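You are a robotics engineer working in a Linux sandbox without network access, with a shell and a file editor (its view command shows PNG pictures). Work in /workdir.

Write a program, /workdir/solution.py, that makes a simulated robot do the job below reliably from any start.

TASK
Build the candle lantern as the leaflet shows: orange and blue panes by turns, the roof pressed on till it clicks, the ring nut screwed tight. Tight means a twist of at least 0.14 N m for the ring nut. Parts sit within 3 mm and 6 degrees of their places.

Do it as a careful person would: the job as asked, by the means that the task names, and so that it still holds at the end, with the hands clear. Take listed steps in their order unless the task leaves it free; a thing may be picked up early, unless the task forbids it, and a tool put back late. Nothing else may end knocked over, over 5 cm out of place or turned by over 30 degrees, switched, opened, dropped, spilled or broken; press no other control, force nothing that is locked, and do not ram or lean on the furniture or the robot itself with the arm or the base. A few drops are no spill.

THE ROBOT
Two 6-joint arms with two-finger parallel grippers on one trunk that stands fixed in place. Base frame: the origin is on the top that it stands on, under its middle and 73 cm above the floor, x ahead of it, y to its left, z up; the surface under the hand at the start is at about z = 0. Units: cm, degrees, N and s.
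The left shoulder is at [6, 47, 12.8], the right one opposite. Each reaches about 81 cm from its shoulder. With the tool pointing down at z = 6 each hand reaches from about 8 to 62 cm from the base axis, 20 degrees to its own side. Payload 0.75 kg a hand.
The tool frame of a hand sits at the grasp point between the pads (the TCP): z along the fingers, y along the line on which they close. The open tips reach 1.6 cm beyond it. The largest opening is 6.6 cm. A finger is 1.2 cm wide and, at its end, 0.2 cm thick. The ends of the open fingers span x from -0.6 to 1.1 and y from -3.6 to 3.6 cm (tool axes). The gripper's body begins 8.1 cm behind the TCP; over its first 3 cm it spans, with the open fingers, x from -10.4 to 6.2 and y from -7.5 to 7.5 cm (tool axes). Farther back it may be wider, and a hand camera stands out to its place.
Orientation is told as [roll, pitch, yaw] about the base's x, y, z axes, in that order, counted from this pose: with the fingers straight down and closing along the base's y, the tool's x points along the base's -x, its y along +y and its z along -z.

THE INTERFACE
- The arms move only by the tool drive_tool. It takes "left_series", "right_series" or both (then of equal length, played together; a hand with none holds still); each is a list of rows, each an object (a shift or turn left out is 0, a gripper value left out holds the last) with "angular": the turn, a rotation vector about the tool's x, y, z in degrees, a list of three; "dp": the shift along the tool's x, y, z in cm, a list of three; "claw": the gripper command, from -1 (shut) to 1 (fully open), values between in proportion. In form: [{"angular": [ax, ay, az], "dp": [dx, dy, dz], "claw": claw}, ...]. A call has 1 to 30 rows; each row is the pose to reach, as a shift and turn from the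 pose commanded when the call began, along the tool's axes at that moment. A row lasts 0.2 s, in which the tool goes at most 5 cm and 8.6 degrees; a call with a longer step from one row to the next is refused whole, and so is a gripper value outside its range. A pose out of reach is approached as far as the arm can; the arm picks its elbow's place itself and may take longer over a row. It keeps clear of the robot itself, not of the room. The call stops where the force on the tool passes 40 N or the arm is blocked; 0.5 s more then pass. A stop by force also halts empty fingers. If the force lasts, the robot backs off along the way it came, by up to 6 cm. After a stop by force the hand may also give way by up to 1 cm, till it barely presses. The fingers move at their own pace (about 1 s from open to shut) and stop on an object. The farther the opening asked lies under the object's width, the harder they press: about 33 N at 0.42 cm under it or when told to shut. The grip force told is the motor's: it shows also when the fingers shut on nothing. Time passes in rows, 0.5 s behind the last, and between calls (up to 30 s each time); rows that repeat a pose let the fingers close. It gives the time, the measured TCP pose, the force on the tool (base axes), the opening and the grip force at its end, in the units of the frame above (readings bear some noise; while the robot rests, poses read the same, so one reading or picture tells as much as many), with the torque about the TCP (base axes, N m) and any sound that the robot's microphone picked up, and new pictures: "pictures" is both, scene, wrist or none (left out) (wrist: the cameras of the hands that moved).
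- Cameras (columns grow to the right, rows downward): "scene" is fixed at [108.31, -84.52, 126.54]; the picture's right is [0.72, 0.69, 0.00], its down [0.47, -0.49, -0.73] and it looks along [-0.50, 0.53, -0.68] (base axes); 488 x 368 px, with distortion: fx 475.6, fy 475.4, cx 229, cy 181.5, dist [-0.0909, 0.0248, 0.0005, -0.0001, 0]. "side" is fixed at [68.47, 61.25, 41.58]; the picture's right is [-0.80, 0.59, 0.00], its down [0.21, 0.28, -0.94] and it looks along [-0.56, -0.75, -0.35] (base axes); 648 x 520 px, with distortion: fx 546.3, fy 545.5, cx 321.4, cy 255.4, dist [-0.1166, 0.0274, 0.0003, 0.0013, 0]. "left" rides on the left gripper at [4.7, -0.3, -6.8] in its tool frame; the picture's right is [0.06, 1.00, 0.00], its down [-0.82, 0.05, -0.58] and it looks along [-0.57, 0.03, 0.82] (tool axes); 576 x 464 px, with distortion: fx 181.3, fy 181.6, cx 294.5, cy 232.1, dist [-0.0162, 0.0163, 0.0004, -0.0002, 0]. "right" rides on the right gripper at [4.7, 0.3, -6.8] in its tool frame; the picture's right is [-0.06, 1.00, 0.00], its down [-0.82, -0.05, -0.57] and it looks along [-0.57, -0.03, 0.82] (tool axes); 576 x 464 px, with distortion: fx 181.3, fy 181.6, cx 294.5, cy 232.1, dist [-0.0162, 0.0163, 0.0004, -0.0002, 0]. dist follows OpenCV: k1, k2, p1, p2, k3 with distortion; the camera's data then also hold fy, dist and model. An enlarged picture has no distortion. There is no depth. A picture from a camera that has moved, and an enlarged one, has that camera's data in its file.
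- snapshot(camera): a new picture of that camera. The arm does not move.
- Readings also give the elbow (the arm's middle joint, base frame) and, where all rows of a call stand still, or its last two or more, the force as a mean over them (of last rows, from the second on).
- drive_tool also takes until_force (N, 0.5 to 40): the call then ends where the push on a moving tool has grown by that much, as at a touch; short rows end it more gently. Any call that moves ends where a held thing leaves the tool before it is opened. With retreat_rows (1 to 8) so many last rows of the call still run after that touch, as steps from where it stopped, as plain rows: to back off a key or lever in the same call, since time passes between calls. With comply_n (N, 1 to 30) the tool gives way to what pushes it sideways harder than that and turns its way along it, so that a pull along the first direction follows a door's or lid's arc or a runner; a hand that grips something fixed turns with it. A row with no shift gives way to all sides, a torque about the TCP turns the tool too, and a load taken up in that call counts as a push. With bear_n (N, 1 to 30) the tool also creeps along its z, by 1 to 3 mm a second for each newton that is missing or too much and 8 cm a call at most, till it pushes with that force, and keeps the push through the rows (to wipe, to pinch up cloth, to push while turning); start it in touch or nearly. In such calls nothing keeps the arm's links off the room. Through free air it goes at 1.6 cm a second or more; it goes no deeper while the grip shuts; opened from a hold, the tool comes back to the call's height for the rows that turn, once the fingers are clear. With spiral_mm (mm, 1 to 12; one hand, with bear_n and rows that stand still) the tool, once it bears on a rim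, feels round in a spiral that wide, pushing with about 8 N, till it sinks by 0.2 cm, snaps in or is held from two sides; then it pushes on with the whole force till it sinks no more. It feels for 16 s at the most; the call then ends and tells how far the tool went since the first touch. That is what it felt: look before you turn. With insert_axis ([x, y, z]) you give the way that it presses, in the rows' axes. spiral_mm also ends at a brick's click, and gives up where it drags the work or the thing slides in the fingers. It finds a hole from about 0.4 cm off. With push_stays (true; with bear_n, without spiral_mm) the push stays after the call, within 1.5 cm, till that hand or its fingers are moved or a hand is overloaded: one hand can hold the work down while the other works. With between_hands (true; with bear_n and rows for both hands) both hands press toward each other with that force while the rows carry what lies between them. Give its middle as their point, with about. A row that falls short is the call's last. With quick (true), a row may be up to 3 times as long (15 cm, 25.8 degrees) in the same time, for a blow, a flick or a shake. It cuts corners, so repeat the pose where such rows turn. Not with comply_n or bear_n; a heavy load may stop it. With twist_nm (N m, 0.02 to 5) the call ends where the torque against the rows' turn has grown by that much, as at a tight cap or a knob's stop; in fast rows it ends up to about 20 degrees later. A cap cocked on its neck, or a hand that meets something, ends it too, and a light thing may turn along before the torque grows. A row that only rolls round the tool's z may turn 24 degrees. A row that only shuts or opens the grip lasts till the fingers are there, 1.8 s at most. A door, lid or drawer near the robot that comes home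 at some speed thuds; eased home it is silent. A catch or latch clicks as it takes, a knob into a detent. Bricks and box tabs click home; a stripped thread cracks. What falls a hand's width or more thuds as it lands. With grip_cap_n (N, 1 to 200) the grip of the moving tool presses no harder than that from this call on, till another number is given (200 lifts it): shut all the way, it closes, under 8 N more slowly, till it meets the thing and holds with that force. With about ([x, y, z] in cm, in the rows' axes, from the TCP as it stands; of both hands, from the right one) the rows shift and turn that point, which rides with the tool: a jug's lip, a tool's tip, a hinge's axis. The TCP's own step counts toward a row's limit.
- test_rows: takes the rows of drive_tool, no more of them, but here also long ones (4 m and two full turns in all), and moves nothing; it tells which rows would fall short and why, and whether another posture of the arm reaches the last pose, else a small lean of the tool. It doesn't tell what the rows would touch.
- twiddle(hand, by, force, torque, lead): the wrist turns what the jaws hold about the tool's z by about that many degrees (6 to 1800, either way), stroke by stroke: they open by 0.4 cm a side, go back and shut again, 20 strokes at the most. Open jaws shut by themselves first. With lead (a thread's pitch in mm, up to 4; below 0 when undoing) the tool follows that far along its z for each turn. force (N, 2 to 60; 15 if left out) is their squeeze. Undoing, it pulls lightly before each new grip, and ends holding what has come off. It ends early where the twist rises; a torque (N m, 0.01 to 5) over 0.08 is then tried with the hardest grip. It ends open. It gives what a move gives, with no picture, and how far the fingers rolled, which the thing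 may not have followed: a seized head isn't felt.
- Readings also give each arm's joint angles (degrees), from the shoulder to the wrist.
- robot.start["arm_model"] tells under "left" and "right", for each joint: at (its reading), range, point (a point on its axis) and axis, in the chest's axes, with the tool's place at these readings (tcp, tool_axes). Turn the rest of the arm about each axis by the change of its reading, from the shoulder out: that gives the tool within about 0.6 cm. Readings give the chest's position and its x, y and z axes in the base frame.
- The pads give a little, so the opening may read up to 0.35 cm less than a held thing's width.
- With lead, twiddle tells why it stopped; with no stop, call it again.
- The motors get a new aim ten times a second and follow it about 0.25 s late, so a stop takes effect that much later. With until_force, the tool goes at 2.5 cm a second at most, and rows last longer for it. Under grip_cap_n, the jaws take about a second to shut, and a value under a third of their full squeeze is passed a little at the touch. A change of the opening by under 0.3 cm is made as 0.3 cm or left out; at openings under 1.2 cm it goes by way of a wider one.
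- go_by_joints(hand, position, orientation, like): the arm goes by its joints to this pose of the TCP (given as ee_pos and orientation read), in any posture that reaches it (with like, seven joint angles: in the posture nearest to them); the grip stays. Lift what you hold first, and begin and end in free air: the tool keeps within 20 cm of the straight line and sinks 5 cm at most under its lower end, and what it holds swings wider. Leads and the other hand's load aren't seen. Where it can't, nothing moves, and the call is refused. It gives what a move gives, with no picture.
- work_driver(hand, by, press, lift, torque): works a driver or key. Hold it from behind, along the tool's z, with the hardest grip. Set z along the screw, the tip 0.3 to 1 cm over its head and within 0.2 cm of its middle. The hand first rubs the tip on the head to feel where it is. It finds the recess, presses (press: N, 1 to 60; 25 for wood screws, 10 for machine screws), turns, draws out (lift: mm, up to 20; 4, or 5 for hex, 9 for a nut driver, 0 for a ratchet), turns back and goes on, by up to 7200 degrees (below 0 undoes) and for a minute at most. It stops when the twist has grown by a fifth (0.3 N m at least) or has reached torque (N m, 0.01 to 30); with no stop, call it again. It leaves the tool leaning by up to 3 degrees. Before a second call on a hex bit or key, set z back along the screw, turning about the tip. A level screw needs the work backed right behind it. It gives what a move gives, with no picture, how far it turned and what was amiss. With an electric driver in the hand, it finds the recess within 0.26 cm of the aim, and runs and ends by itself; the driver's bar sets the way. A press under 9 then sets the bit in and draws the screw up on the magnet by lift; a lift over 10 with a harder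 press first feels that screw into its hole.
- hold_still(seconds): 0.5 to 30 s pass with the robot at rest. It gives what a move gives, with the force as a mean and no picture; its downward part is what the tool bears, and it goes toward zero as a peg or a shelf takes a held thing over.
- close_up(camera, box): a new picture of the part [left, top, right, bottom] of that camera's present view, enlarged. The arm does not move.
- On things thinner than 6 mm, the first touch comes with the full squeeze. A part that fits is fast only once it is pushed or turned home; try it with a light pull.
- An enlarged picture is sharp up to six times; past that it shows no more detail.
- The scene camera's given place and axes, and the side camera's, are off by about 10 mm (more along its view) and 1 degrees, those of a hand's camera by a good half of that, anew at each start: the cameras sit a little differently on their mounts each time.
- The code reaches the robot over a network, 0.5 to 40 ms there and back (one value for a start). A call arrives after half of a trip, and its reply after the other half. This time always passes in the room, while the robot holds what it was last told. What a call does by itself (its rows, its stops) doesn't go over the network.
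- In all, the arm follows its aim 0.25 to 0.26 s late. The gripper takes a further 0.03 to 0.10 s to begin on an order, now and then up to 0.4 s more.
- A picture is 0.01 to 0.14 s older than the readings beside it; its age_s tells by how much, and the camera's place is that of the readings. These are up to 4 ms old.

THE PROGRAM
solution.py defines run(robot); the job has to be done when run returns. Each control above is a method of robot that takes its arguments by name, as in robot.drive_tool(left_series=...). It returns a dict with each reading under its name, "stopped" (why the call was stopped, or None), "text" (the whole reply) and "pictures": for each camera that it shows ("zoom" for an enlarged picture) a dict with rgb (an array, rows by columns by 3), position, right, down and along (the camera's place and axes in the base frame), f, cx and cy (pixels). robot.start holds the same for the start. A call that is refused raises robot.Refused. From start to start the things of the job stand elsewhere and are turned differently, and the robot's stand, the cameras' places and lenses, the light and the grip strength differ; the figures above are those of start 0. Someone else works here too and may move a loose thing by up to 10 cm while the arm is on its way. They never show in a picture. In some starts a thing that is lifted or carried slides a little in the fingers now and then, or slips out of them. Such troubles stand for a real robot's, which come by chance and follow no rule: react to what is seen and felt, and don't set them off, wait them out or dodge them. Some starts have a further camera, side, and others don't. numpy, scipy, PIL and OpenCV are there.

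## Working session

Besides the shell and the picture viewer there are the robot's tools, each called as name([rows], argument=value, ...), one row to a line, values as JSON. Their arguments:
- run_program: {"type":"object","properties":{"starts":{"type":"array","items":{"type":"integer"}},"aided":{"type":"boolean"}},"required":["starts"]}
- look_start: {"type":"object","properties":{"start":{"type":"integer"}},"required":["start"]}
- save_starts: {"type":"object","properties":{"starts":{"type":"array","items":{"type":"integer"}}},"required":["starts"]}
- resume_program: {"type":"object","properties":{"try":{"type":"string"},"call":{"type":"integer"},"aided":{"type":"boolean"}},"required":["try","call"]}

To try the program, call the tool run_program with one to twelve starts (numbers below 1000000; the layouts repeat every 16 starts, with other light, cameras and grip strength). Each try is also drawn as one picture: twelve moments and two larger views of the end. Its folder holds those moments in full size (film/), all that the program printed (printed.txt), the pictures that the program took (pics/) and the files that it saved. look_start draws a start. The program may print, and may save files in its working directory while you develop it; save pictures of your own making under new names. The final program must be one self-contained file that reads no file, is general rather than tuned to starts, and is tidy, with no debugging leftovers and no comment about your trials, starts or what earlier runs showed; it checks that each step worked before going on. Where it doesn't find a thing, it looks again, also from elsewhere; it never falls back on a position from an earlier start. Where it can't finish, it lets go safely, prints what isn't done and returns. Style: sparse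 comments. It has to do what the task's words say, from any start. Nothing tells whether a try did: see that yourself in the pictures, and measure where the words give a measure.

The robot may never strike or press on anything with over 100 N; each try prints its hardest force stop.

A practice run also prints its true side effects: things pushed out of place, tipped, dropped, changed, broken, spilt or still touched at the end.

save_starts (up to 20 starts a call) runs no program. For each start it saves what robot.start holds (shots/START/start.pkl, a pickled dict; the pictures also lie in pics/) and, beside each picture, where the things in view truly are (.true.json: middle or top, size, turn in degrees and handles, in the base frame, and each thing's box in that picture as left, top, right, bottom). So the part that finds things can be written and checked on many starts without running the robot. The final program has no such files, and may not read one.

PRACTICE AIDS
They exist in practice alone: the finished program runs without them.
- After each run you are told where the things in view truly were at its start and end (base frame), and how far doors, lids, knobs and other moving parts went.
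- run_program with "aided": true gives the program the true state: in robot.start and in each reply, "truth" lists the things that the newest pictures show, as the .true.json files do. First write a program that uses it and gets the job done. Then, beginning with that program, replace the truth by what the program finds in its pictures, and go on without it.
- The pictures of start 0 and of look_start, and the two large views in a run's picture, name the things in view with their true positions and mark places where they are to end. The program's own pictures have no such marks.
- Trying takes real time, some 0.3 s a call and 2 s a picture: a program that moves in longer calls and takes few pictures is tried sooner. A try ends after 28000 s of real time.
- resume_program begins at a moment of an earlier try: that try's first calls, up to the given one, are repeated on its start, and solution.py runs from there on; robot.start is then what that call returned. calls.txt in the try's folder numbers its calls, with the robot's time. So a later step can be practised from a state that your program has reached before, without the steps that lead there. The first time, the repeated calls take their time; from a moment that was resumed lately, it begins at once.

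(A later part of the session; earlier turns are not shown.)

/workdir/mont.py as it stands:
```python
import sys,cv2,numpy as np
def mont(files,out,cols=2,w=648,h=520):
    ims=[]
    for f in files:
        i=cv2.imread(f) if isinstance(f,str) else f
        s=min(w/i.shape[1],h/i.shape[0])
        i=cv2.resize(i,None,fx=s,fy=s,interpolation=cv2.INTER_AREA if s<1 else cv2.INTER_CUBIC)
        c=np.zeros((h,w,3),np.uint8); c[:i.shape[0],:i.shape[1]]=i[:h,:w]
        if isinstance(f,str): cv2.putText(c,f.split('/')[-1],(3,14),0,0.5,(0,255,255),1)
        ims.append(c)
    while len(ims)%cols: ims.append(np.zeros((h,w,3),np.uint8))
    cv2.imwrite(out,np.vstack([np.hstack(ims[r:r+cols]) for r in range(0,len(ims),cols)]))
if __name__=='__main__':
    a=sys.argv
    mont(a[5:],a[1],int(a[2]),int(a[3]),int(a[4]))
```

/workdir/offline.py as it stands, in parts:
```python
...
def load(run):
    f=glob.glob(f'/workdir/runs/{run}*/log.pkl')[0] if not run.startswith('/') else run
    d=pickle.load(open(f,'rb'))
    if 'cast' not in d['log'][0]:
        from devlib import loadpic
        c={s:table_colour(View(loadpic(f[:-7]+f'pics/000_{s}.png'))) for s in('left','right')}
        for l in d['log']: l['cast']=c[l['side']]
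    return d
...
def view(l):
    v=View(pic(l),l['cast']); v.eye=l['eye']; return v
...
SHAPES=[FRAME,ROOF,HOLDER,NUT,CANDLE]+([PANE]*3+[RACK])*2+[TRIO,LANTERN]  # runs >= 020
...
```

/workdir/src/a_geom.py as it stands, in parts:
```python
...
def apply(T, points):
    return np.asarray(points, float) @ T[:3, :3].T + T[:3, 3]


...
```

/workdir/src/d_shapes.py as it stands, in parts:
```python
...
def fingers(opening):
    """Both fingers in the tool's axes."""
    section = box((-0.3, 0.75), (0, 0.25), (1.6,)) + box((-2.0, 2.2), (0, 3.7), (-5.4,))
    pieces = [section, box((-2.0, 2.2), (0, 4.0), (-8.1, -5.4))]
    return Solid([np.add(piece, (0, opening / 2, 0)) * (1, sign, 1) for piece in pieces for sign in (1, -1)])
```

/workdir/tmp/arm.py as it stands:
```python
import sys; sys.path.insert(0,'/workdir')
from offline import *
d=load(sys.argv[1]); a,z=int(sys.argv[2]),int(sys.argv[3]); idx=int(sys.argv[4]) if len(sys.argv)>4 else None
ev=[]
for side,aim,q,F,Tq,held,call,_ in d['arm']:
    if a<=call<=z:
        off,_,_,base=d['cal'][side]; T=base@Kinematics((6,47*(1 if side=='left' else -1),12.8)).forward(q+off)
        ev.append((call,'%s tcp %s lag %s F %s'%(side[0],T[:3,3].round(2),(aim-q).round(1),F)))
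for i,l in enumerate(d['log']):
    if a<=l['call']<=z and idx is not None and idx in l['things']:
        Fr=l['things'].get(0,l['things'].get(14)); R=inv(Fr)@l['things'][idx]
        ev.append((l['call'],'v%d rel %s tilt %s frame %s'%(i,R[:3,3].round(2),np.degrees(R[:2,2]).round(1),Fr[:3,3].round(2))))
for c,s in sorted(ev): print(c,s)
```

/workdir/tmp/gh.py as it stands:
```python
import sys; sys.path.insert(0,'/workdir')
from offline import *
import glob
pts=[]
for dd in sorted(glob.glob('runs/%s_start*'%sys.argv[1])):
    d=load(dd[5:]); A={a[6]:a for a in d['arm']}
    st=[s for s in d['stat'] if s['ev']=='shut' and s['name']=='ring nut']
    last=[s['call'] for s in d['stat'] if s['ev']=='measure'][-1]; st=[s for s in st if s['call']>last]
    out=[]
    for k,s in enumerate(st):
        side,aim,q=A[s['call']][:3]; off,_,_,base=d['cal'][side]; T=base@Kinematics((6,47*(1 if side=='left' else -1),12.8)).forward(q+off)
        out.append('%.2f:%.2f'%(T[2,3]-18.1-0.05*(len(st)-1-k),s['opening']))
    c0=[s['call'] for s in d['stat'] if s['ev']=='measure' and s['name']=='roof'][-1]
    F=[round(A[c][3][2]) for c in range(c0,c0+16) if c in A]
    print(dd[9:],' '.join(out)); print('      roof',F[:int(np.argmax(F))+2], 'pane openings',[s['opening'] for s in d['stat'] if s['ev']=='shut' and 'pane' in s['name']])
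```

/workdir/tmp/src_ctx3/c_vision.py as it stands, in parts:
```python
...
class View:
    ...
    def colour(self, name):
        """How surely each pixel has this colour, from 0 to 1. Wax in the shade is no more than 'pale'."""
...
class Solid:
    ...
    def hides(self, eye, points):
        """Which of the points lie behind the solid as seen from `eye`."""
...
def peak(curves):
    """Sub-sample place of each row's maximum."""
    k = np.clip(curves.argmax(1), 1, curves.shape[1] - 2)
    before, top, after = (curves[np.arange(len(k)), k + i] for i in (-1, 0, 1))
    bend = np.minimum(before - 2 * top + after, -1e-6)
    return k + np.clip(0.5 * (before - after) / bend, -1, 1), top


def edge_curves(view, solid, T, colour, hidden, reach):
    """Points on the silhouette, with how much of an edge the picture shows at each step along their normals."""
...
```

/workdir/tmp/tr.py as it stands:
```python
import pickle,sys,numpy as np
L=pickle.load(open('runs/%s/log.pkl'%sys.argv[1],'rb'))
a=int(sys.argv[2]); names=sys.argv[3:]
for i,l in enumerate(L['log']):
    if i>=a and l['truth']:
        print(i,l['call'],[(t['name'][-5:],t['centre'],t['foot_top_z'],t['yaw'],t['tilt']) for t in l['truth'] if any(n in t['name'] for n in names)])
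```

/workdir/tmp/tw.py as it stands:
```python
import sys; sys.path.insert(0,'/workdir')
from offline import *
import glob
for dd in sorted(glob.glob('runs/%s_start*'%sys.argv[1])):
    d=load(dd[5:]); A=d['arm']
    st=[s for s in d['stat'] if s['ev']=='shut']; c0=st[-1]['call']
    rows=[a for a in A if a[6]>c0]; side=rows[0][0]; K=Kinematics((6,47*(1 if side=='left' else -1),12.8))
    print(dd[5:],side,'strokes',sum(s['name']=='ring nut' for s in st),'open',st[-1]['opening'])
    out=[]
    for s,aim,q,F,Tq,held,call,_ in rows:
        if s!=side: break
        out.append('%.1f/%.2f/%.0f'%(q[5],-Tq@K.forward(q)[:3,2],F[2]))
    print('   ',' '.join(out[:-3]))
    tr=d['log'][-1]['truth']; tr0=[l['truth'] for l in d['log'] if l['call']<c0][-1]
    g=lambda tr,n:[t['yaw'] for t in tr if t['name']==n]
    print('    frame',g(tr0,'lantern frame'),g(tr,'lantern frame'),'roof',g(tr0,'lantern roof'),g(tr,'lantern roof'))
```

```bash
cd /workdir; python3 tmp/tr.py 030_start109 83 roof frame | head -34 | cut -c1-170; python3 tmp/arm.py 030_start109 352 420 1 | cut -c1-120 | grep -v " r tcp"
```

```text
83 326 [('frame', [19.1, 3.8, 5.8], [0.0, 11.5], -70.0, 0), (' roof', [1.3, 21.9, 4.2], [0.0, 8.4], 89.0, 0)]
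84 330 [('frame', [19.1, 3.8, 5.8], [0.0, 11.5], -70.0, 0), (' roof', [1.3, 21.9, 4.2], [0.0, 8.4], 89.0, 0)]
85 344 [('frame', [19.1, 3.8, 5.8], [0.0, 11.5], -70.0, 0), (' roof', [-0.1, 22.7, 4.2], [0.0, 8.4], 90.0, 0)]
86 346 [('frame', [19.1, 3.8, 5.8], [0.0, 11.5], -70.0, 0), (' roof', [-0.1, 22.7, 4.2], [0.0, 8.4], 90.0, 0)]
87 348 [('frame', [19.1, 3.8, 5.8], [0.0, 11.5], -70.0, 0), (' roof', [-0.1, 22.7, 4.2], [0.0, 8.4], 90.0, 0)]
88 352 [('frame', [19.1, 3.8, 5.8], [0.0, 11.5], -70.0, 0), (' roof', [-0.1, 22.7, 4.2], [0.0, 8.4], 90.0, 0)]
89 360 [('frame', [19.1, 3.8, 5.8], [0.0, 11.5], -70.0, 0), (' roof', [19.3, 3.8, 16.9], [12.6, 21.2], 170.0, 1)]
90 361 [('frame', [19.1, 3.8, 5.8], [0.0, 11.5], -70.0, 0), (' roof', [19.3, 3.8, 16.9], [12.6, 21.2], 170.0, 1)]
91 366 [('frame', [19.1, 3.8, 5.8], [0.0, 11.5], -70.0, 0), (' roof', [18.5, 2.8, 15.7], [11.1, 20.2], 168.0, 2)]
92 367 [('frame', [19.1, 3.8, 5.8], [0.0, 11.5], -70.0, 0), (' roof', [18.5, 2.8, 15.7], [11.1, 20.2], 168.0, 2)]
93 387 [('frame', [19.2, 3.8, 5.8], [0.0, 11.5], -70.0, 0), (' roof', [18.4, 2.6, 15.4], [10.4, 20.4], 168.0, 5)]
94 393 [('frame', [19.2, 3.8, 5.8], [0.0, 11.5], -70.0, 0), (' roof', [18.4, 2.6, 15.4], [10.4, 20.4], 168.0, 5)]
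95 397 [('frame', [19.2, 3.8, 5.8], [0.0, 11.5], -70.0, 0), (' roof', [18.4, 2.6, 15.4], [10.4, 20.4], 168.0, 5)]
96 418 [('frame', [19.2, 3.7, 5.8], [0.0, 11.5], -70.0, 0), (' roof', [18.4, 2.6, 15.4], [10.4, 20.4], 168.0, 5)]
97 425 [('frame', [19.2, 3.7, 5.8], [0.0, 11.5], -70.0, 0), (' roof', [18.4, 2.6, 15.4], [10.4, 20.4], 168.0, 5)]
98 429 [('frame', [19.2, 3.7, 5.8], [0.0, 11.5], -70.0, 0), (' roof', [18.4, 2.6, 15.4], [10.4, 20.4], 168.0, 5)]
99 437 [('frame', [19.2, 3.7, 5.8], [0.0, 11.5], -70.0, 0), (' roof', [19.2, 3.7, 16.4], [12.1, 20.7], 170.0, 1)]
100 438 [('frame', [19.2, 3.7, 5.8], [0.0, 11.5], -70.0, 0), (' roof', [19.2, 3.7, 16.4], [12.1, 20.7], 170.0, 1)]
101 446 [('frame', [19.2, 3.7, 5.8], [0.0, 11.5], -70.0, 0), (' roof', [18.8, 3.1, 15.6], [11.0, 20.1], 169.0, 2)]
102 447 [('frame', [19.2, 3.7, 5.8], [0.0, 11.5], -70.0, 0), (' roof', [18.8, 3.1, 15.6], [11.0, 20.1], 169.0, 2)]
103 467 [('frame', [19.2, 3.7, 5.8], [0.0, 11.5], -70.0, 0), (' roof', [18.7, 3.0, 15.4], [10.4, 20.4], 169.0, 4)]
104 474 [('frame', [19.2, 3.7, 5.8], [0.0, 11.5], -70.0, 0), (' roof', [18.7, 3.0, 15.4], [10.4, 20.4], 169.0, 4)]
105 478 [('frame', [19.2, 3.7, 5.8], [0.0, 11.5], -70.0, 0), (' roof', [18.7, 3.0, 15.4], [10.4, 20.4], 169.0, 4)]
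106 498 [('frame', [19.2, 3.7, 5.8], [0.0, 11.5], -70.0, 0), (' roof', [18.7, 2.9, 15.4], [10.4, 20.4], 169.0, 4)]
107 505 [('frame', [19.2, 3.7, 5.8], [0.0, 11.5], -70.0, 0), (' roof', [18.7, 2.9, 15.4], [10.4, 20.4], 169.0, 4)]
108 509 [('frame', [19.2, 3.7, 5.8], [0.0, 11.5], -70.0, 0), (' roof', [18.7, 2.9, 15.4], [10.4, 20.4], 169.0, 4)]
109 516 [('frame', [19.2, 3.7, 5.8], [0.0, 11.5], -70.0, 0), (' roof', [19.3, 3.7, 16.4], [12.2, 20.7], 170.0, 0)]
110 517 [('frame', [19.2, 3.7, 5.8], [0.0, 11.5], -70.0, 0), (' roof', [19.3, 3.7, 16.4], [12.2, 20.7], 170.0, 0)]
111 522 [('frame', [19.2, 3.7, 5.8], [0.0, 11.5], -70.0, 0), (' roof', [19.2, 3.6, 15.2], [10.7, 19.7], 169.0, 2)]
112 523 [('frame', [19.2, 3.7, 5.8], [0.0, 11.5], -70.0, 0), (' roof', [19.2, 3.6, 15.2], [10.7, 19.7], 169.0, 2)]
113 533 [('frame', [19.2, 3.7, 5.8], [0.0, 11.5], -70.0, 0), (' roof', [19.2, 3.7, 14.9], [10.7, 19.1], 169.0, 0)]
114 537 [('frame', [19.2, 3.7, 5.8], [0.0, 11.5], -70.0, 0), (' roof', [19.2, 3.7, 14.9], [10.7, 19.1], 169.0, 0)]
115 543 [('frame', [19.2, 3.7, 5.8], [0.0, 11.5], -70.0, 0), (' roof', [19.2, 3.7, 14.9], [10.7, 19.1], 169.0, 0)]
116 546 [('frame', [19.2, 3.7, 5.8], [0.0, 11.5], -70.0, 0), (' roof', [19.2, 3.7, 14.9], [10.7, 19.1], 169.0, 0)]
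352 v88 rel [-11.61  24.18  -0.14] tilt [0.1 0.1] frame [19.21  4.06  0.12]
353 l tcp [-0.11 22.83  9.39] lag [-0.  -0.   0.3 -0.1 -0.5 -0.2] F [-0.8 -0.1  1.5]
354 l tcp [-0.1  22.92  6.45] lag [-0.1 -0.  -0.   0.1 -0.3 -0.4] F [0.3 0.8 1.6]
355 l tcp [-0.11 22.8   6.54] lag [-0.1 -0.9 -0.7  0.1 -0.2 -0.4] F [-0.7 -0.1 -0.3]
356 l tcp [-0.08 22.78  6.55] lag [-0.1 -0.7 -0.3  0.   0.  -0.2] F [ 0.2 -0.8 -0.2]
357 l tcp [-0.08 22.78  6.56] lag [-0.1 -0.8 -0.3  0.1 -0.1 -0.3] F [-0.8 -1.8 -0.2]
358 l tcp [-0.08 22.78 11.55] lag [-0.  -1.5 -0.9  0.   0.3 -0.2] F [-0.7 -1.1 -6.1]
359 l tcp [19.19  4.09 19.26] lag [ 0.3 -0.5 -0.7 -0.1  0.   0. ] F [-2.4  5.6 -4.6]
360 v89 rel [ 0.03  0.05 12.6 ] tilt [-0.3 -0.3] frame [19.2   4.06  0.12]
361 v90 rel [ 0.97  0.64 12.03] tilt [ 0.9 -0.4] frame [18.6   3.28  0.07]
362 l tcp [18.4   3.2  19.07] lag [-0.2 -0.7 -0.5  0.2 -0.3  0.1] F [-0.8  0.9 -2.1]
363 l tcp [18.4   3.15 19.17] lag [ 0.1 -1.3 -0.9 -0.1 -0.   0.1] F [ 0.1  0.3 -3.6]
364 l tcp [18.46  2.98 18.  ] lag [-0.  -0.4 -0.2 -0.   0.  -0. ] F [-0.4  0.6  3.4]
365 l tcp [18.46  2.99 18.01] lag [-0.  -1.4 -0.3 -0.  -0.1 -0. ] F [-0.4 -1.5 -0.6]
366 v91 rel [ 0.04  0.03 10.8 ] tilt [-0.3 -1.7] frame [18.6   3.28  0.07]
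367 v92 rel [ 0.01 -0.1  10.9 ] tilt [-1.4 -1.3] frame [18.64  3.29  0.05]
368 l tcp [18.4   2.96 17.91] lag [ 0.1 -0.3  0.1 -0.1 -0.4  0.4] F [-1.  -0.5  7.2]
369 l tcp [18.34  2.82 17.71] lag [ 0.2 -0.3  0.4 -0.1 -0.4  0.6] F [-2.4 -4.2 12.4]
370 l tcp [18.28  2.79 17.66] lag [ 0.3 -0.   0.5 -0.1 -0.4  0.6] F [-1.7 -3.5 15.4]
371 l tcp [18.28  2.8  17.65] lag [ 0.3  0.3  0.7 -0.1 -0.5  0.7] F [-0.3 -1.8 16.6]
372 l tcp [18.27  2.8  17.65] lag [ 0.3  0.6  0.9 -0.1 -0.7  0.7] F [-1.4 -0.7 18.8]
373 l tcp [18.27  2.81 17.64] lag [ 0.3  1.   1.  -0.1 -0.8  0.8] F [-2.6  1.5 22.6]
374 l tcp [18.27  2.81 17.63] lag [ 0.3  1.5  0.8 -0.1 -0.6  0.7] F [-2.3 -1.5 25. ]
375 l tcp [18.28  2.81 17.61] lag [ 0.3  1.9  0.9 -0.1 -0.6  0.8] F [-2.6  0.7 29.6]
376 l tcp [18.29  2.81 17.6 ] lag [ 0.3  1.9  1.2 -0.1 -0.9  0.8] F [-2.3  3.5 28.1]
377 l tcp [18.29  2.79 17.53] lag [ 0.3  2.   1.1 -0.2 -0.8  0.8] F [-2.8  0.5 30.2]
378 l tcp [18.29  2.78 17.41] lag [ 0.3  2.1  1.1 -0.2 -0.7  0.7] F [-2.3  1.2 28.5]
379 l tcp [18.31  2.75 17.34] lag [ 0.3  2.1  1.3 -0.2 -0.9  0.7] F [-3.3  1.2 28. ]
380 l tcp [18.33  2.74 17.25] lag [ 0.3  2.1  1.3 -0.2 -0.9  0.6] F [-2.9  1.  31.9]
381 l tcp [18.33  2.74 17.23] lag [ 0.3  2.3  1.2 -0.2 -0.8  0.6] F [-2.6  1.4 33.9]
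382 l tcp [18.33  2.74 17.22] lag [ 0.3  2.6  1.1 -0.2 -0.6  0.7] F [-3.6 -0.8 36.1]
383 l tcp [18.33  2.74 17.22] lag [ 0.4  2.7  1.2 -0.3 -0.8  0.7] F [-2.7  0.5 37.1]
384 l tcp [18.45  2.8  17.01] lag [-0.2 -1.5 -0.4  0.   0.  -0.3] F [ 2.6 -2.5  0.5]
385 l tcp [18.45  2.81 17.01] lag [-0.2 -1.5 -0.5  0.   0.1 -0.3] F [ 0.4 -1.7  0.6]
386 l tcp [18.46  2.84 22.05] lag [-0.  -0.  -1.1  0.   0.5  0. ] F [-1.5  5.2 -2.5]
387 v93 rel [-0.   0.  10.7] tilt [-0. -0.] frame [18.7   3.31  0.1 ]
390 l tcp [18.47  2.81 21.99] lag [-0.  -1.4 -0.3  0.  -0.  -0. ] F [ 1.1 -4.6  2.1]
391 l tcp [18.46  2.82 21.99] lag [ 0.  -1.4 -0.3 -0.  -0.   0. ] F [ 1.7 -2.3  1.7]
392 l tcp [18.49 13.09 27.35] lag [ 0.2 -2.  -0.1  0.1  0.4  0.1] F [ 1.2 -4.6  2.5]
393 v94 rel [ 0.05 -0.2  10.62] tilt [-4.1 -1.8] frame [18.65  3.22  0.07]
394 l tcp [18.46 13.15 27.35] lag [-0.  -1.2 -0.3  0.  -0.2 -0.1] F [ 0.1 -2.2  0.7]
395 l tcp [18.46 13.15 27.35] lag [-0.  -1.2 -0.3  0.  -0.2 -0.1] F [ 0.6 -2.   0.8]
396 l tcp [18.47  3.05 23.84] lag [-0.1 -0.1 -0.9  0.1 -0.2  0.2] F [-0.6  4.6 -2.3]
397 v95 rel [ 0.03 -0.2  10.62] tilt [-4.2 -1.8] frame [19.19  3.91  0.05]
398 l tcp [18.09  2.47 20.19] lag [-0.2 -0.2 -0.  -0.1 -0.1 -0.2] F [ 0.1 -0.4  1.3]
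399 l tcp [18.3   2.64 17.43] lag [ 0.1 -2.5  0.2  0.  -0.4  0.1] F [ 1.2 -6.1  1.2]
400 l tcp [18.27  2.65 17.43] lag [ 0.  -1.4 -0.3  0.  -0.   0. ] F [-0.2 -1.8  0.3]
401 l tcp [18.27  2.65 17.43] lag [ 0.  -1.3 -0.4  0.   0.1  0. ] F [-0.2 -1.6  0.4]
402 l tcp [18.27  2.64 17.42] lag [ 0.  -0.3  0.3 -0.  -0.6 -0.1] F [ 0.5 -1.3 12.7]
403 l tcp [18.27  2.64 17.41] lag [ 0.  -0.1  0.6  0.  -0.9 -0.2] F [ 0.5  0.3 16.1]
404 l tcp [18.25  2.64 17.4 ] lag [ 0.   0.3  0.6 -0.1 -0.9 -0.2] F [-0.1  2.8 17.6]
405 l tcp [18.25  2.64 17.39] lag [ 0.1  0.6  0.8 -0.1 -1.  -0.2] F [-0.9  1.5 20. ]
406 l tcp [18.25  2.65 17.38] lag [ 0.   1.   0.8 -0.1 -1.  -0.2] F [-1.5  3.  22.1]
407 l tcp [18.26  2.65 17.37] lag [ 0.   1.4  0.9 -0.1 -1.1 -0.3] F [-1.9  4.1 25.7]
408 l tcp [18.26  2.65 17.35] lag [ 0.1  1.7  1.  -0.1 -1.2 -0.3] F [-1.5  5.7 28.7]
409 l tcp [18.24  2.64 17.29] lag [ 0.   1.9  1.  -0.  -1.1 -0.3] F [-1.   7.1 29.2]
410 l tcp [18.23  2.62 17.24] lag [ 0.1  2.   0.9 -0.  -1.  -0.3] F [-2.5  4.7 31.4]
411 l tcp [18.23  2.61 17.23] lag [ 0.   2.2  0.9  0.1 -0.9 -0.3] F [-0.7  4.2 33.2]
412 l tcp [18.23  2.61 17.23] lag [-0.   2.4  0.9  0.2 -0.9 -0.4] F [-0.9  3.  34.4]
413 l tcp [18.23  2.61 17.23] lag [-0.   2.6  0.9  0.2 -0.9 -0.5] F [-0.1  4.3 36. ]
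414 l tcp [18.23  2.61 17.23] lag [-0.1  2.7  1.   0.3 -1.  -0.6] F [-1.7  4.5 37.6]
415 l tcp [18.26  2.6  17.31] lag [-0.  -1.3 -0.2 -0.  -0.   0.1] F [ 0.9 -1.5  1.7]
416 l tcp [18.24  2.6  17.3 ] lag [-0.  -1.3 -0.4  0.   0.1  0.1] F [ 0.8 -2.9  1.7]
417 l tcp [18.22  2.49 22.35] lag [ 0.  -0.5 -0.4  0.1  0.1  0.1] F [-1.7  4.5 -2.8]
418 v96 rel [-0.79 -0.68 10.69] tilt [-4.1 -2. ] frame [19.16  3.9   0.08]
419 l tcp [17.94  2.42 25.41] lag [-0.  -0.6 -0.3  0.1 -0.1  0.2] F [-1.   5.9 -3.4]
```

```bash
cd /workdir && python3 tmp/gh.py 030 | grep -v roof | cut -c1-150; python3 tmp/tw.py 030 | grep -v frame | cut -c1-330
```

```text
start100 4.98:0.41 4.75:0.36 4.70:0.26 4.68:0.24 4.82:0.37 4.85:0.36 4.83:0.36 4.82:0.41 4.73:0.26 4.85:0.37 4.82:0.36
start101 4.69:0.23 4.64:0.23 4.54:0.23 4.72:0.23 4.91:0.35 4.76:0.23 4.83:0.43 4.74:0.23 4.71:0.23 4.70:0.35 4.68:0.23
start102 4.68:0.23 4.79:0.25 4.70:0.20 4.68:0.23 4.77:0.25 4.70:0.23 4.66:0.23 4.70:0.23 4.79:0.23 4.55:0.20 4.51:0.17
start104 4.68:0.24 4.66:0.24 4.71:0.24 4.66:0.24 4.67:0.24 4.68:0.24 4.64:0.24 4.63:0.24 4.67:0.24 4.69:0.24 4.66:0.24
start106 4.79:0.24 4.95:0.41 4.94:0.39 4.53:0.20 5.01:0.39 4.79:0.24 4.76:0.24 4.82:0.24 4.79:0.24 4.71:0.22 4.78:0.24
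start107 4.83:0.42 4.64:0.39 4.70:0.36 4.75:0.36 4.75:0.36 4.89:0.42 4.53:0.36 4.75:0.36 4.67:0.23 4.73:0.23 4.68:0.23
start109 4.62:0.24 4.53:0.24 4.56:0.24 4.54:0.24 4.56:0.24 4.50:0.24 4.55:0.24 4.59:0.24 4.61:0.24 4.66:0.41 4.52:0.24 4.73:0.35 4.76:0.38 4.80:0.38
start23 4.76:0.34 4.76:0.25 4.88:0.36 4.70:0.23 4.79:0.25 4.83:0.40 4.85:0.40 4.75:0.34 4.86:0.36 4.97:0.42 4.82:0.40
030_start100 left strokes 14 open 0.36
    0.1/0.08/-1 -0.3/0.07/2 -0.3/0.06/8 0.0/0.15/6 1.1/0.15/8 2.3/0.20/5 3.2/0.22/4 4.7/0.22/1 5.7/0.25/6 7.0/0.24/4 8.1/0.24/4 9.4/0.29/4 10.2/0.29/4 11.6/0.25/1 12.9/0.27/4 14.1/0.26/4 14.9/0.20/4 15.7/0.39/0 15.3/0.01/-2
030_start101 left strokes 13 open 0.23
    -0.3/-0.21/0 -0.3/-0.08/5 -0.3/-0.13/9 0.1/0.01/8 0.7/0.16/9 1.5/0.21/9 2.7/0.25/7 4.0/0.21/5 5.1/0.19/2 6.5/0.22/3 7.5/0.24/6 8.3/0.25/5 9.7/0.22/-0 11.2/0.26/0 11.9/0.27/1 13.2/0.26/0 14.5/0.29/-0 15.8/0.27/-0 16.4/0.34/5 15.9/-0.01/-1
030_start102 left strokes 13 open 0.17
    13.2/-0.11/-1 13.0/-0.16/6 13.0/-0.15/9 13.4/-0.01/6 13.9/0.13/5 15.0/0.20/4 16.2/0.21/6 17.2/0.22/9 18.8/0.19/5 19.9/0.26/7 21.0/0.27/6 22.3/0.24/7 23.2/0.28/4 24.4/0.27/1 25.7/0.24/4 26.9/0.26/0 28.1/0.30/4 29.2/0.24/0 29.9/0.41/0
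030_start104 left strokes 13 open 0.24
    -0.7/-0.17/1 -0.7/-0.14/8 -0.8/-0.16/9 -0.4/-0.02/5 0.4/0.17/7 1.2/0.20/6 2.4/0.21/7 3.7/0.19/7 4.7/0.18/5 5.8/0.20/7 7.1/0.22/7 8.2/0.25/8 9.4/0.24/4 10.5/0.28/5 12.0/0.25/9 12.8/0.25/6 14.2/0.30/-0 15.6/0.25/3 16.2/0.30/5 16.9/0.51/7 16.4/-0.01/-2
030_start106 left strokes 13 open 0.24
    17.7/-0.18/1 17.4/-0.12/4 17.4/-0.16/10 17.8/-0.01/6 18.5/0.17/7 19.7/0.15/6 20.8/0.18/2 22.0/0.23/6 23.0/0.21/7 24.0/0.21/6 25.5/0.24/6 26.5/0.25/5 27.5/0.25/2 29.1/0.29/7 30.1/0.29/8 31.3/0.24/4 32.6/0.28/8 33.6/0.29/6 34.0/0.43/6 33.2/0.00/-1
030_start107 left strokes 13 open 0.23
    -2.2/-0.16/0 -2.3/-0.13/1 -2.3/-0.14/10 -2.0/0.01/5 -1.2/0.20/7 0.1/0.21/6 0.9/0.20/6 2.0/0.25/6 3.5/0.23/7 4.3/0.24/3 5.7/0.28/7 6.5/0.27/3 7.8/0.24/2 9.2/0.27/6 10.1/0.29/2 11.3/0.28/2 12.8/0.28/5 13.7/0.30/5 14.2/0.43/3 13.7/-0.03/-2
030_start109 left strokes 16 open 0.38
    -30.0/-0.01/7 -30.1/-0.02/7 -30.1/-0.02/12 -29.4/0.03/9 -28.5/0.10/8 -27.4/0.22/8 -26.2/0.20/7 -25.2/0.23/7 -23.9/0.29/12 -22.9/0.28/10 -21.7/0.26/8 -20.6/0.28/7 -19.5/0.30/7 -18.1/0.30/6 -16.7/0.23/7 -15.8/0.29/10 -14.8/0.41/7
030_start23 left strokes 13 open 0.4
    39.6/-0.04/0 39.2/-0.05/-0 39.0/0.02/10 40.0/0.13/8 40.6/0.17/8 41.8/0.21/6 42.7/0.19/5 44.0/0.25/6 45.5/0.22/6 46.2/0.24/3 47.5/0.25/3 48.7/0.25/2 50.0/0.25/4 50.9/0.30/2 52.3/0.28/4 53.8/0.26/9 54.2/0.35/1 53.9/-0.00/1
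```

```bash
cd /workdir && cat tmp/v.py tmp/ls.py offline.py; python3 tmp/ls.py 030_start109 89 114; python3 tmp/v.py 030_start109 f 89 90 91 92 99 100
```

```text
import sys; sys.path.insert(0,'/workdir')
from offline import *
d=load(sys.argv[1]); L=d['log']
ims=[]
for i in map(int,sys.argv[3:]):
    im=draw(L[i],1,fits=sys.argv[2]=='f') if sys.argv[2]!='n' else view(L[i]).rgb[...,::-1].copy()
    cv2.putText(im,f"v{i} {L[i]['side']}",(3,14),0,.5,(0,255,255)); ims.append(im)
mont(ims,'tmp/m.png',3 if len(ims)>4 else 2,576,464)
import sys; sys.path.insert(0,'/workdir')
from offline import *
d=load(sys.argv[1]); L=d['log']; a=int(sys.argv[2]) if len(sys.argv)>2 else 0; z=int(sys.argv[3]) if len(sys.argv)>3 else 9999
for i,l in enumerate(L):
    if a<=i<=z: print(i,l['side'][0],'call',l['call'],'f%.0f'%l['pic']['f'],' '.join('%d:%.2f/%.0f'%(f[0],f[2],f[3]) for f in l.get('fits',[])))
from dev import *
from devlib import overlay
from mont import mont
def load(run):
    f=glob.glob(f'/workdir/runs/{run}*/log.pkl')[0] if not run.startswith('/') else run
    d=pickle.load(open(f,'rb'))
    if 'cast' not in d['log'][0]:
        from devlib import loadpic
        c={s:table_colour(View(loadpic(f[:-7]+f'pics/000_{s}.png'))) for s in('left','right')}
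        for l in d['log']: l['cast']=c[l['side']]
    return d
def pic(l):
    p=dict(l['pic']); p['rgb']=cv2.imdecode(p['rgb'],1); return p
def view(l):
    v=View(pic(l),l['cast']); v.eye=l['eye']; return v
TRIO=Solid([np.maximum(apply(pose((0,4*k,.6)),PANE.points),(-9,-9,2.6)) for k in(-1,0,1)])
SHAPES=[FRAME,ROOF,HOLDER,NUT,CANDLE]+([PANE]*3+[RACK])*2+[TRIO,LANTERN]  # runs >= 020
def draw(l,scale=1,which=None,fits=False):
    v=view(l); items=[(SHAPES[i],inv(l['eye'])@T) for i,T in l['things'].items() if which is None or i in which]
    if fits: items=[(SHAPES[f[0]],f[1]) for f in l.get('fits',[])]
    return overlay(v,items,scale)
COLOURS=['green','green','brass','brass','wax']+['orange']*3+[None]+['blue']*3+[None]
def screens(l,i,d=None):
    sol=[(fingers(round(l['opening'],1)),l['tool']),(FIXTURES,np.eye(4))]+[(SHAPES[k],T) for k,T in l['things'].items() if k!=i]
    if d and 'other' in l and len(list(d['cal'].values())[0])>3:
        o='left' if l['side']=='right' else 'right'; off,_,_,base=d['cal'][o]
        T=base@Kinematics((6,47*(1 if o=='left' else -1),12.8)).forward(l['other'][0]+off)
        sol+=[(fingers(round(l['other'][1],1)),T),(PALM,T)]
    sol=[(s,inv(T)@l['eye']) for s,T in sol]
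    return lambda p: np.any([s.hides(T[:3,3],apply(T,p)) for s,T in sol],axis=0)
def ofit(v,l,i,T,spread,hid):
    shape=SHAPES[i]; scale=v.f/max(apply(T,shape.middle)[2],3); about=adjoint(pose(-shape.middle)); doubt=np.sqrt(np.diag(about@spread@about.T))
    turning=np.radians(norm(doubt[3:]))*shape.radius*scale; start,reach=T,2*np.hypot(norm(doubt[:3])*scale,turning)
    return fit_outline(v,shape,start,COLOURS[i],hid,T,spread,min(reach,45))
89 r call 360 f525 0:0.81/4 1:0.80/2
90 l call 361 f275 0:0.00/0 1:0.97/7
91 r call 366 f563 0:0.94/2 1:0.80/4
92 l call 367 f272 0:0.00/0 1:0.96/5
93 r call 387 f567 0:0.90/2 1:0.94/4
94 l call 393 f617 0:1.00/3
95 l call 397 f387 1:0.95/4
96 r call 418 f587 0:0.99/3 1:0.94/3
97 l call 425 f622 0:1.00/2
98 l call 429 f352 1:0.99/2
99 r call 437 f538 0:0.93/3 1:0.78/2
100 l call 438 f273 0:0.00/0 1:0.96/3
101 r call 446 f567 0:0.99/2 1:0.81/3
102 l call 447 f268 0:0.00/0 1:0.99/3
103 r call 467 f578 0:0.97/1 1:0.96/3
104 l call 474 f671 0:1.00/2
105 l call 478 f349 1:0.99/2
106 r call 498 f575 0:1.00/2 1:0.92/2
107 l call 505 f641 0:1.00/1
108 l call 509 f350 1:0.99/2
109 r call 516 f541 0:0.96/1 1:0.78/1
110 l call 517 f271 0:0.00/0 1:0.97/3
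111 r call 522 f575 0:1.00/1 1:0.82/2
112 l call 523 f266 0:0.00/0 1:0.99/1
113 r call 533 f579 0:1.00/0 1:0.84/1
114 r call 537 f859 3:1.00/0
```

View /workdir/tmp/m.png

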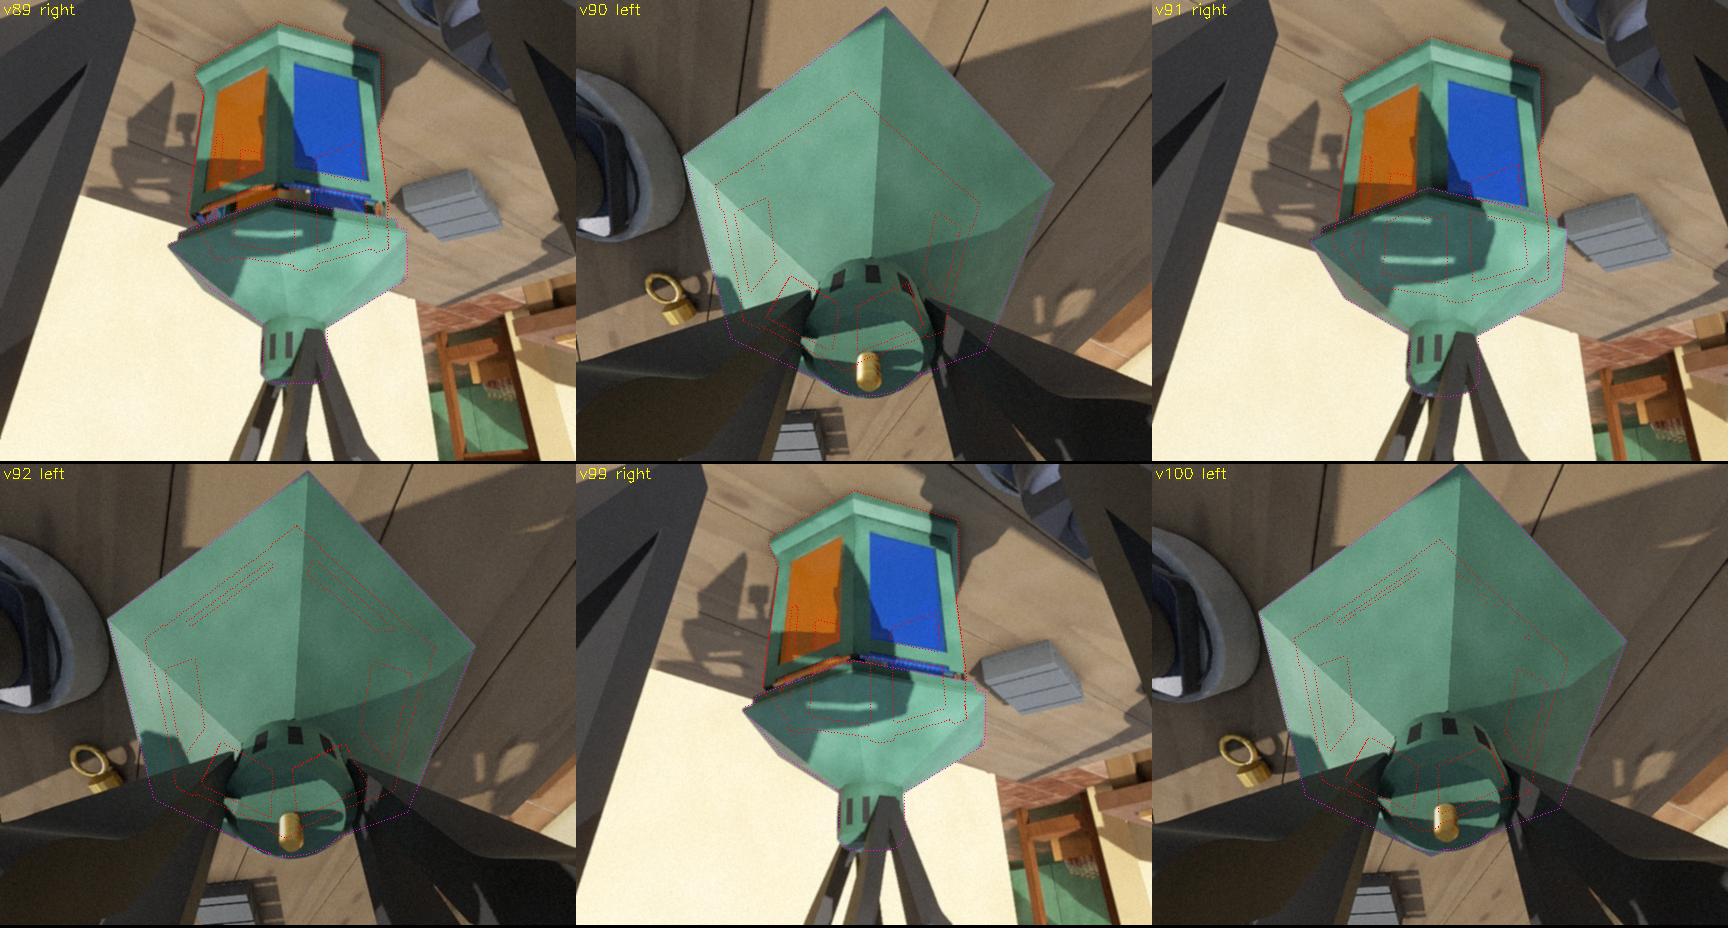

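```bash
cd /workdir && cat src/c_vision.py
```

```text
# ---------------------------------------------------------------- pictures and outline fitting

def ramp(value, middle, width):
    return np.clip((value - middle) / (2 * width) + 0.5, 0, 1)


Fit = namedtuple('Fit', 'pose information share count')


class View:
    """An undistorted picture with its log colour ratios, counted from the table's colour (`cast`)."""

    def __init__(self, picture, cast=(0.0, 0.0)):
        rgb = np.asarray(picture['rgb'])
        self.f, self.centre = picture['f'], np.array([picture['cx'], picture['cy']])
        self.height, self.width = rgb.shape[:2]
        if picture.get('dist') is not None:
            K = np.array([[self.f, 0, self.centre[0]], [0, self.f, self.centre[1]], [0, 0, 1]])
            raw = K.copy()
            raw[1, 1] = picture.get('fy', self.f)
            maps = cv2.initUndistortRectifyMap(raw, np.array(picture['dist'], float), None, K,
                                               (self.width, self.height), cv2.CV_32FC1)
            rgb = cv2.remap(rgb, *maps, cv2.INTER_LINEAR, borderMode=cv2.BORDER_REPLICATE)
        axes = np.array([picture['right'], picture['down'], picture['along']], float).T
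        self.read = pose(picture['position'], Rotation.from_matrix(axes).as_matrix())
        self.rgb, self.colours = rgb, {}
        log = np.log(cv2.GaussianBlur(rgb.astype(np.float32), (0, 0), 0.7) + 12)
        self.light = log[..., 1]
        self.red = log[..., 0] - self.light - np.float32(cast[0])
        self.blue = log[..., 2] - self.light + 0.13 * (self.light - 5) - np.float32(cast[1])

    def project(self, points):
        points = np.asarray(points, float)
        return self.centre + self.f * points[..., :2] / np.maximum(points[..., 2:], 0.3)

    def rays(self, pixels):
        xy = (np.asarray(pixels, float) - self.centre) / self.f
        return np.concatenate([xy, np.ones_like(xy[..., :1])], -1)

    def inside(self, pixels, margin=1):
        return ((pixels >= margin) & (pixels < [self.width - 1 - margin, self.height - 1 - margin])).all(-1)

    def colour(self, name):
        """How surely each pixel has this colour, from 0 to 1. Wax in the shade is no more than 'pale'."""
        if name not in self.colours:
            red, blue, light = self.red, self.blue, self.light
            warm = red + 0.28 * np.minimum(blue, 0)
            self.colours[name] = {
                'green': lambda: ramp(-red, 0.27, 0.14) * ramp(-blue, -0.36, 0.1),
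                'orange': lambda: np.maximum(ramp(warm + 0.2 * np.clip(blue, 0, 0.2), 0.11, 0.08), ramp(red, 0.3, 0.06)),
                'blue': lambda: ramp(blue, 0.3, 0.2),
                'brass': lambda: ramp(-blue, 0.24, 0.16) * ramp(-warm, -0.15, 0.06),
                'wax': lambda: ramp(blue - red, 0.12, 0.06) * ramp(light, 4.7, 0.15) * self.colour('pale'),
                'pale': lambda: ramp(-np.abs(red + 0.04), -0.24, 0.06) * ramp(-np.abs(blue + 0.03), -0.37, 0.08) * ramp(light, 4.15, 0.2),
            }[name]()
        return self.colours[name]


def sample(image, pixels):
    pixels = np.asarray(pixels, np.float32)
    return cv2.remap(image, pixels[..., 0], pixels[..., 1], cv2.INTER_LINEAR, borderMode=cv2.BORDER_REPLICATE)


def table_colour(view):
    spots = np.stack(np.meshgrid(np.arange(10, 38), np.arange(-40, 40), 0), -1).reshape(-1, 3)
    pixels = view.project(apply(inv(view.read), spots))
    pixels = pixels[view.inside(pixels) & (pixels[:, 1] < 0.45 * view.height)][None]
    red, blue = sample(view.red, pixels), sample(view.blue, pixels)
    wood = (np.abs(red - 0.13) < 0.15) & (np.abs(blue + 0.2) < 0.15)
    return (np.median(red[wood]), np.median(blue[wood])) if wood.sum() > 50 else (0.13, -0.2)


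class Solid:
    """A union of convex pieces, each given by its corners."""

    def __init__(self, pieces):
        self.pieces = [np.asarray(piece, float) for piece in pieces]
        self.points = np.vstack(self.pieces)
        self.starts = np.cumsum([0] + [len(piece) for piece in self.pieces])
        self.middle = (self.points.min(0) + self.points.max(0)) / 2
        self.radius = norm(self.points - self.middle, axis=1).max()

    @cached_property
    def hulls(self):
        return [ConvexHull(piece) for piece in self.pieces]

    @cached_property
    def planes(self):
        planes = [np.unique(hull.equations.round(4), axis=0) for hull in self.hulls]
        return np.vstack(planes), np.cumsum([0] + [len(p) for p in planes[:-1]])

    @cached_property
    def skin(self):
        """Points spread over the surface, about 1.3 cm apart."""
        points = []
        for hull in self.hulls:
            for a, b, c in hull.points[hull.simplices]:
                n = int(max(norm(a - b), norm(b - c), norm(c - a)) / 0.9) + 1
                i, j = np.triu_indices(n + 1)
                points.append(a + np.outer(i / n, b - a) + np.outer((n - j) / n, c - a))
        points = np.vstack([self.points] + points)
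        return points[np.unique(np.round(points / 1.3), axis=0, return_index=True)[1]]

    def distance(self, points):
        """Lower bound on each point's distance from the solid; negative inside."""
        planes, starts = self.planes
        return np.maximum.reduceat(points @ planes[:, :3].T + planes[:, 3], starts, axis=1).min(1)

    def hides(self, eye, points):
        """Which of the points lie behind the solid as seen from `eye`."""
        planes, starts = self.planes
        first, last = planes[:, :3] @ eye + planes[:, 3], points @ planes[:, :3].T + planes[:, 3]
        crossing = first / np.where(first == last, 1e-9, first - last)
        enter = np.where(first > 0, np.where(last < first, crossing, 2), 0)
        leave = np.where((first <= 0) & (last > 0), crossing, 1)
        return (np.maximum.reduceat(enter, starts, axis=1) < np.minimum.reduceat(leave, starts, axis=1)).any(1)

    def outlines(self, view, T):
        points = apply(T, self.points)
        pixels = np.clip(view.project(points), -2e4, 2e4)
        loops = [a + cv2.convexHull(pixels[a:b].astype(np.float32), returnPoints=False)[:, 0]
                 for a, b in zip(self.starts, self.starts[1:]) if points[a:b, 2].max() > 0.3]
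        return points, pixels, loops

    def mask(self, view, T, outlines=None):
        _, pixels, loops = outlines or self.outlines(view, T)
        mask = np.zeros((view.height, view.width), np.uint8)
        for loop in loops:
            cv2.fillConvexPoly(mask, np.round(pixels[loop] * 16).astype(np.int32), 1, cv2.LINE_8, 4)
        return mask

    def contour(self, view, T, spacing):
        """Points on the silhouette (in the solid's axes), their pixels and outward normals, and the mask."""
        outlines = points, pixels, loops = self.outlines(view, T)
        mask = self.mask(view, T, outlines).astype(np.float32)
        if not loops:
            return np.zeros((0, 3)), np.zeros((0, 2)), np.zeros((0, 2)), mask
        a, b = np.concatenate(loops), np.concatenate([np.roll(loop, -1) for loop in loops])
        along = pixels[b] - pixels[a]
        length = np.maximum(norm(along, axis=1), 1e-6)
        ends = np.cumsum(np.minimum(length, 1000))
        marks = np.arange(spacing / 2, ends[-1], spacing)
        k = np.searchsorted(ends, marks)
        share = 1 - (ends[k] - marks) / np.minimum(length[k], 1000)
        a, b = a[k], b[k]
        share = share * points[a, 2] / (share * points[a, 2] + (1 - share) * points[b, 2])
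        own = self.points[a] + (self.points[b] - self.points[a]) * share[:, None]
        seen = apply(T, own)
        at = view.project(seen)
        normal = along[k][:, ::-1] * [1, -1] / length[k, None]
        keep = view.inside(at, 3) & (seen[:, 2] > 0.5)
        if keep.any():
            keep[keep] = sample(mask, at[keep, None] + normal[keep, None] * np.array([[1.6], [3.0]])).max(1) < 0.3
        return own[keep], at[keep], normal[keep], mask


def peak(curves):
    """Sub-sample place of each row's maximum."""
    k = np.clip(curves.argmax(1), 1, curves.shape[1] - 2)
    before, top, after = (curves[np.arange(len(k)), k + i] for i in (-1, 0, 1))
    bend = np.minimum(before - 2 * top + after, -1e-6)
    return k + np.clip(0.5 * (before - after) / bend, -1, 1), top


def edge_curves(view, solid, T, colour, hidden, reach):
    """Points on the silhouette, with how much of an edge the picture shows at each step along their normals."""
    own, at, normal, mask = solid.contour(view, T, 5.0)
    step = max(1.0, reach / 10)
    if len(own):
        beside = view.rays(at[:, None] + normal[:, None] * np.array([[-3.0], [3.0]]) * step) * apply(T, own)[:, 2, None, None]
        keep = ~hidden(beside.reshape(-1, 3)).reshape(-1, 2).any(1)
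        own, at, normal = own[keep], at[keep], normal[keep]
    if len(own) < 8:
        return None
    shifts, half = int(np.ceil(reach / step)) + 1, 4 if reach < 4 else 7
    line = at[:, None] + normal[:, None] * step * np.arange(-shifts - half, shifts + half + 1)[:, None]
    template = sample(mask, line[:, shifts:shifts + 2 * half + 1])
    template[:, half - 1:half + 2] = [1, 0.5, 0]
    window = np.exp(-(np.arange(-half, half + 1) / (0.7 * half)) ** 2)
    template = (template - (template @ window / window.sum())[:, None]) * window
    template /= np.abs(template).sum(1, keepdims=True) / 2

    def correlate(image, kernel):
        profiles = np.lib.stride_tricks.sliding_window_view(sample(image, line), 2 * half + 1, axis=1)
        return np.einsum('ns...k,nk->ns...', profiles, kernel)

    if colour == 'wax':
        change = norm(correlate(np.dstack([1.2 * view.light, 6 * view.red, 4 * view.blue]), template), axis=2)
        curves = np.tanh(change) * correlate(view.colour('pale'), np.maximum(template, 0)) ** 2
    else:
        curves = correlate(view.colour(colour), template)
    return own, at, normal, curves, step


def consensus(curves, slopes, offset, stiffness):
    """The small change of pose that puts the most points on edges."""
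    random, (count, width) = np.random.default_rng(0), curves.shape
    votes = np.pad(np.tanh(curves / 0.45), ((0, 0), (1, 1))) * min(1.0, 40 / count)
    best, spread = np.zeros(6), np.linalg.inv(stiffness + slopes.T @ slopes / count / (width / 4) ** 2)
    for _ in range(4):
        steps = np.vstack([best, best + random.standard_normal((400, 6)) @ np.linalg.cholesky(spread).T])
        places = np.clip(np.round(steps @ slopes.T + (width + 1) / 2), 0, width + 1).astype(int)
        score = votes[np.arange(count), places].sum(1) - 0.5 * ((steps + offset) @ stiffness * (steps + offset)).sum(1)
        elite = steps[np.argsort(-score)[:16]]
        best, spread = elite[0], 0.8 * np.cov(elite.T) + 0.1 * spread
    return best


def fit_outline(view, solid, start, colour, hidden, prior, spread, reach):
    """Refine a solid's pose in the camera's axes; `spread` is the prior's covariance in the solid's own axes."""
    stiffness = np.eye(7) / 0.6 ** 2
    stiffness[:6, :6] = np.linalg.inv(spread)
    T, swell = start, 0.0
    grain = np.clip(view.f / max(apply(T, solid.middle)[2], 3.0) / 28, 1.0, 2.0)
    ratio = max(reach / (3 * grain), 1.3)

    def slopes():
        seen = apply(T, own)
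        slope = view.f / seen[:, 2:] * np.c_[normal, -(normal * seen[:, :2]).sum(1) / seen[:, 2]] @ T[:3, :3]
        return np.c_[slope, np.radians(np.cross(own, slope)), np.ones(len(own))]

    for stage, reach in enumerate(3 * grain * np.r_[np.geomspace(ratio, 1, 2 + int(2.5 * np.log(ratio))), 1]):
        edges = edge_curves(view, solid, T, colour, hidden, reach)
        if edges is None:
            return Fit(T, np.zeros((6, 6)), 0.0, 0)
        own, at, normal, curves, step = edges
        count, half = len(own), curves.shape[1] // 2
        expected, scale = np.zeros(count), reach / 3.75
        if reach > 5 and stage < 2:
            J = slopes()[:, :6] / step
            guess = consensus(curves, J, unscrew(inv(prior) @ T), stiffness[:6, :6])
            T, expected, scale = T @ screw(guess), J @ guess, 0.6 * scale
        place, strength = peak(curves / (1 + (0.8 * (np.arange(-half, half + 1) - expected[:, None]) / half) ** 2))
        found = at + normal * ((place - half) * step)[:, None]
        trust = ramp(strength, 0.3, 0.15) * min(1.0, 80 / count)
        for _ in range(4):
            miss, J = ((found - view.project(apply(T, own))) * normal).sum(1) - swell, slopes()
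            weight = trust / (scale ** 2 + miss ** 2)
            information = J.T @ (J * weight[:, None])
            offset = np.r_[unscrew(inv(prior) @ T), swell]
            change = np.linalg.solve(information + stiffness, J.T @ (weight * miss) - stiffness @ offset)
            T, swell = T @ screw(change[:6]), swell + change[6]
    share = np.mean((strength > 0.25) & (np.abs(miss) < 1.8 * grain))
    shared = information[6, :6]
    return Fit(T, information[:6, :6] - np.outer(shared, shared) / (information + stiffness)[6, 6], share, count)


def overlap_shift(view, solid, T, image, reach):
    """Swing the solid about the camera to where its mask best covers the colour."""
    shrink = max(1.0, reach / 25)
    small = dict(dsize=None, fx=1 / shrink, fy=1 / shrink, interpolation=cv2.INTER_AREA)
    mask = cv2.resize(solid.mask(view, T).astype(np.float32), **small)
    if mask.sum() < 1:
        return T, 0.0
    pad = int(reach / shrink)
    gain = cv2.copyMakeBorder(cv2.resize(image - 0.4, **small), pad, pad, pad, pad, cv2.BORDER_CONSTANT)
    _, best, _, place = cv2.minMaxLoc(cv2.matchTemplate(gain, mask, cv2.TM_CCORR))
    middle = apply(T, solid.middle)
    moved = view.rays(view.project(middle) + (np.array(place) - pad) * shrink)
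    return pose(R=align(middle, moved)) @ T, best * shrink ** 2
```

```bash
cd /workdir && cat > tmp/dbg.py <<'E'
import sys; sys.path.insert(0,'/workdir')
from offline import *
d=load(sys.argv[1]); L=d['log']; ims=[]
for i in map(int,sys.argv[2:]):
    l=L[i]; v=view(l)
    im=cv2.resize(v.rgb[...,::-1],None,fx=3,fy=3,interpolation=cv2.INTER_CUBIC)
    g=cv2.resize((v.colour('green')*255).astype(np.uint8),None,fx=3,fy=3); g=cv2.cvtColor(g,cv2.COLOR_GRAY2BGR)//2+60
    pts=[]
    for idx,T,share,sur in l['fits']:
        sol=[(fingers(round(l['opening'],1)),l['tool'],1)]+[(SHAPES[k],S,4 if k in(0,1) else 1) for k,S in l['things'].items() if k!=idx]
        hid=lambda p: np.any([s.hides((inv(S)@l['eye'])[:3,3],apply(inv(S)@l['eye'],dd*p)) for s,S,dd in sol],axis=0)
        own,at,normal,curves,step=edge_curves(v,SHAPES[idx],T,'green',hid,4)
        place,strength=peak(curves); f=at+normal*((place-curves.shape[1]//2)*step)[:,None]
        for a,b,s in zip(at,f,strength):
            for I in(im,g):
                cv2.circle(I,tuple(np.round(a*3+1).astype(int)),2,(0,0,255) if idx==0 else (255,0,255),-1)
        pts.append(at)
        print(i,idx,share,sur,len(at),'moved',(l['eye']@T)[:3,3]-l['things'][idx][:3,3])
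    p=np.vstack(pts); x0,y0=np.maximum(p.min(0)*3-30,0).astype(int); x1,y1=(p.max(0)*3+30).astype(int)
    ims+=[im[y0:y1,x0:x1],g[y0:y1,x0:x1]]
mont(ims,'tmp/m.png',2,760,1000)
E
python3 tmp/dbg.py 030_start109 89
```

```text
89 0 0.8136363636363636 4.1814276029896025 216 moved [-0.49  -0.698 -0.167]
89 1 0.8018867924528302 2.298943304667191 117 moved [ 0.113  0.204 -0.683]
```

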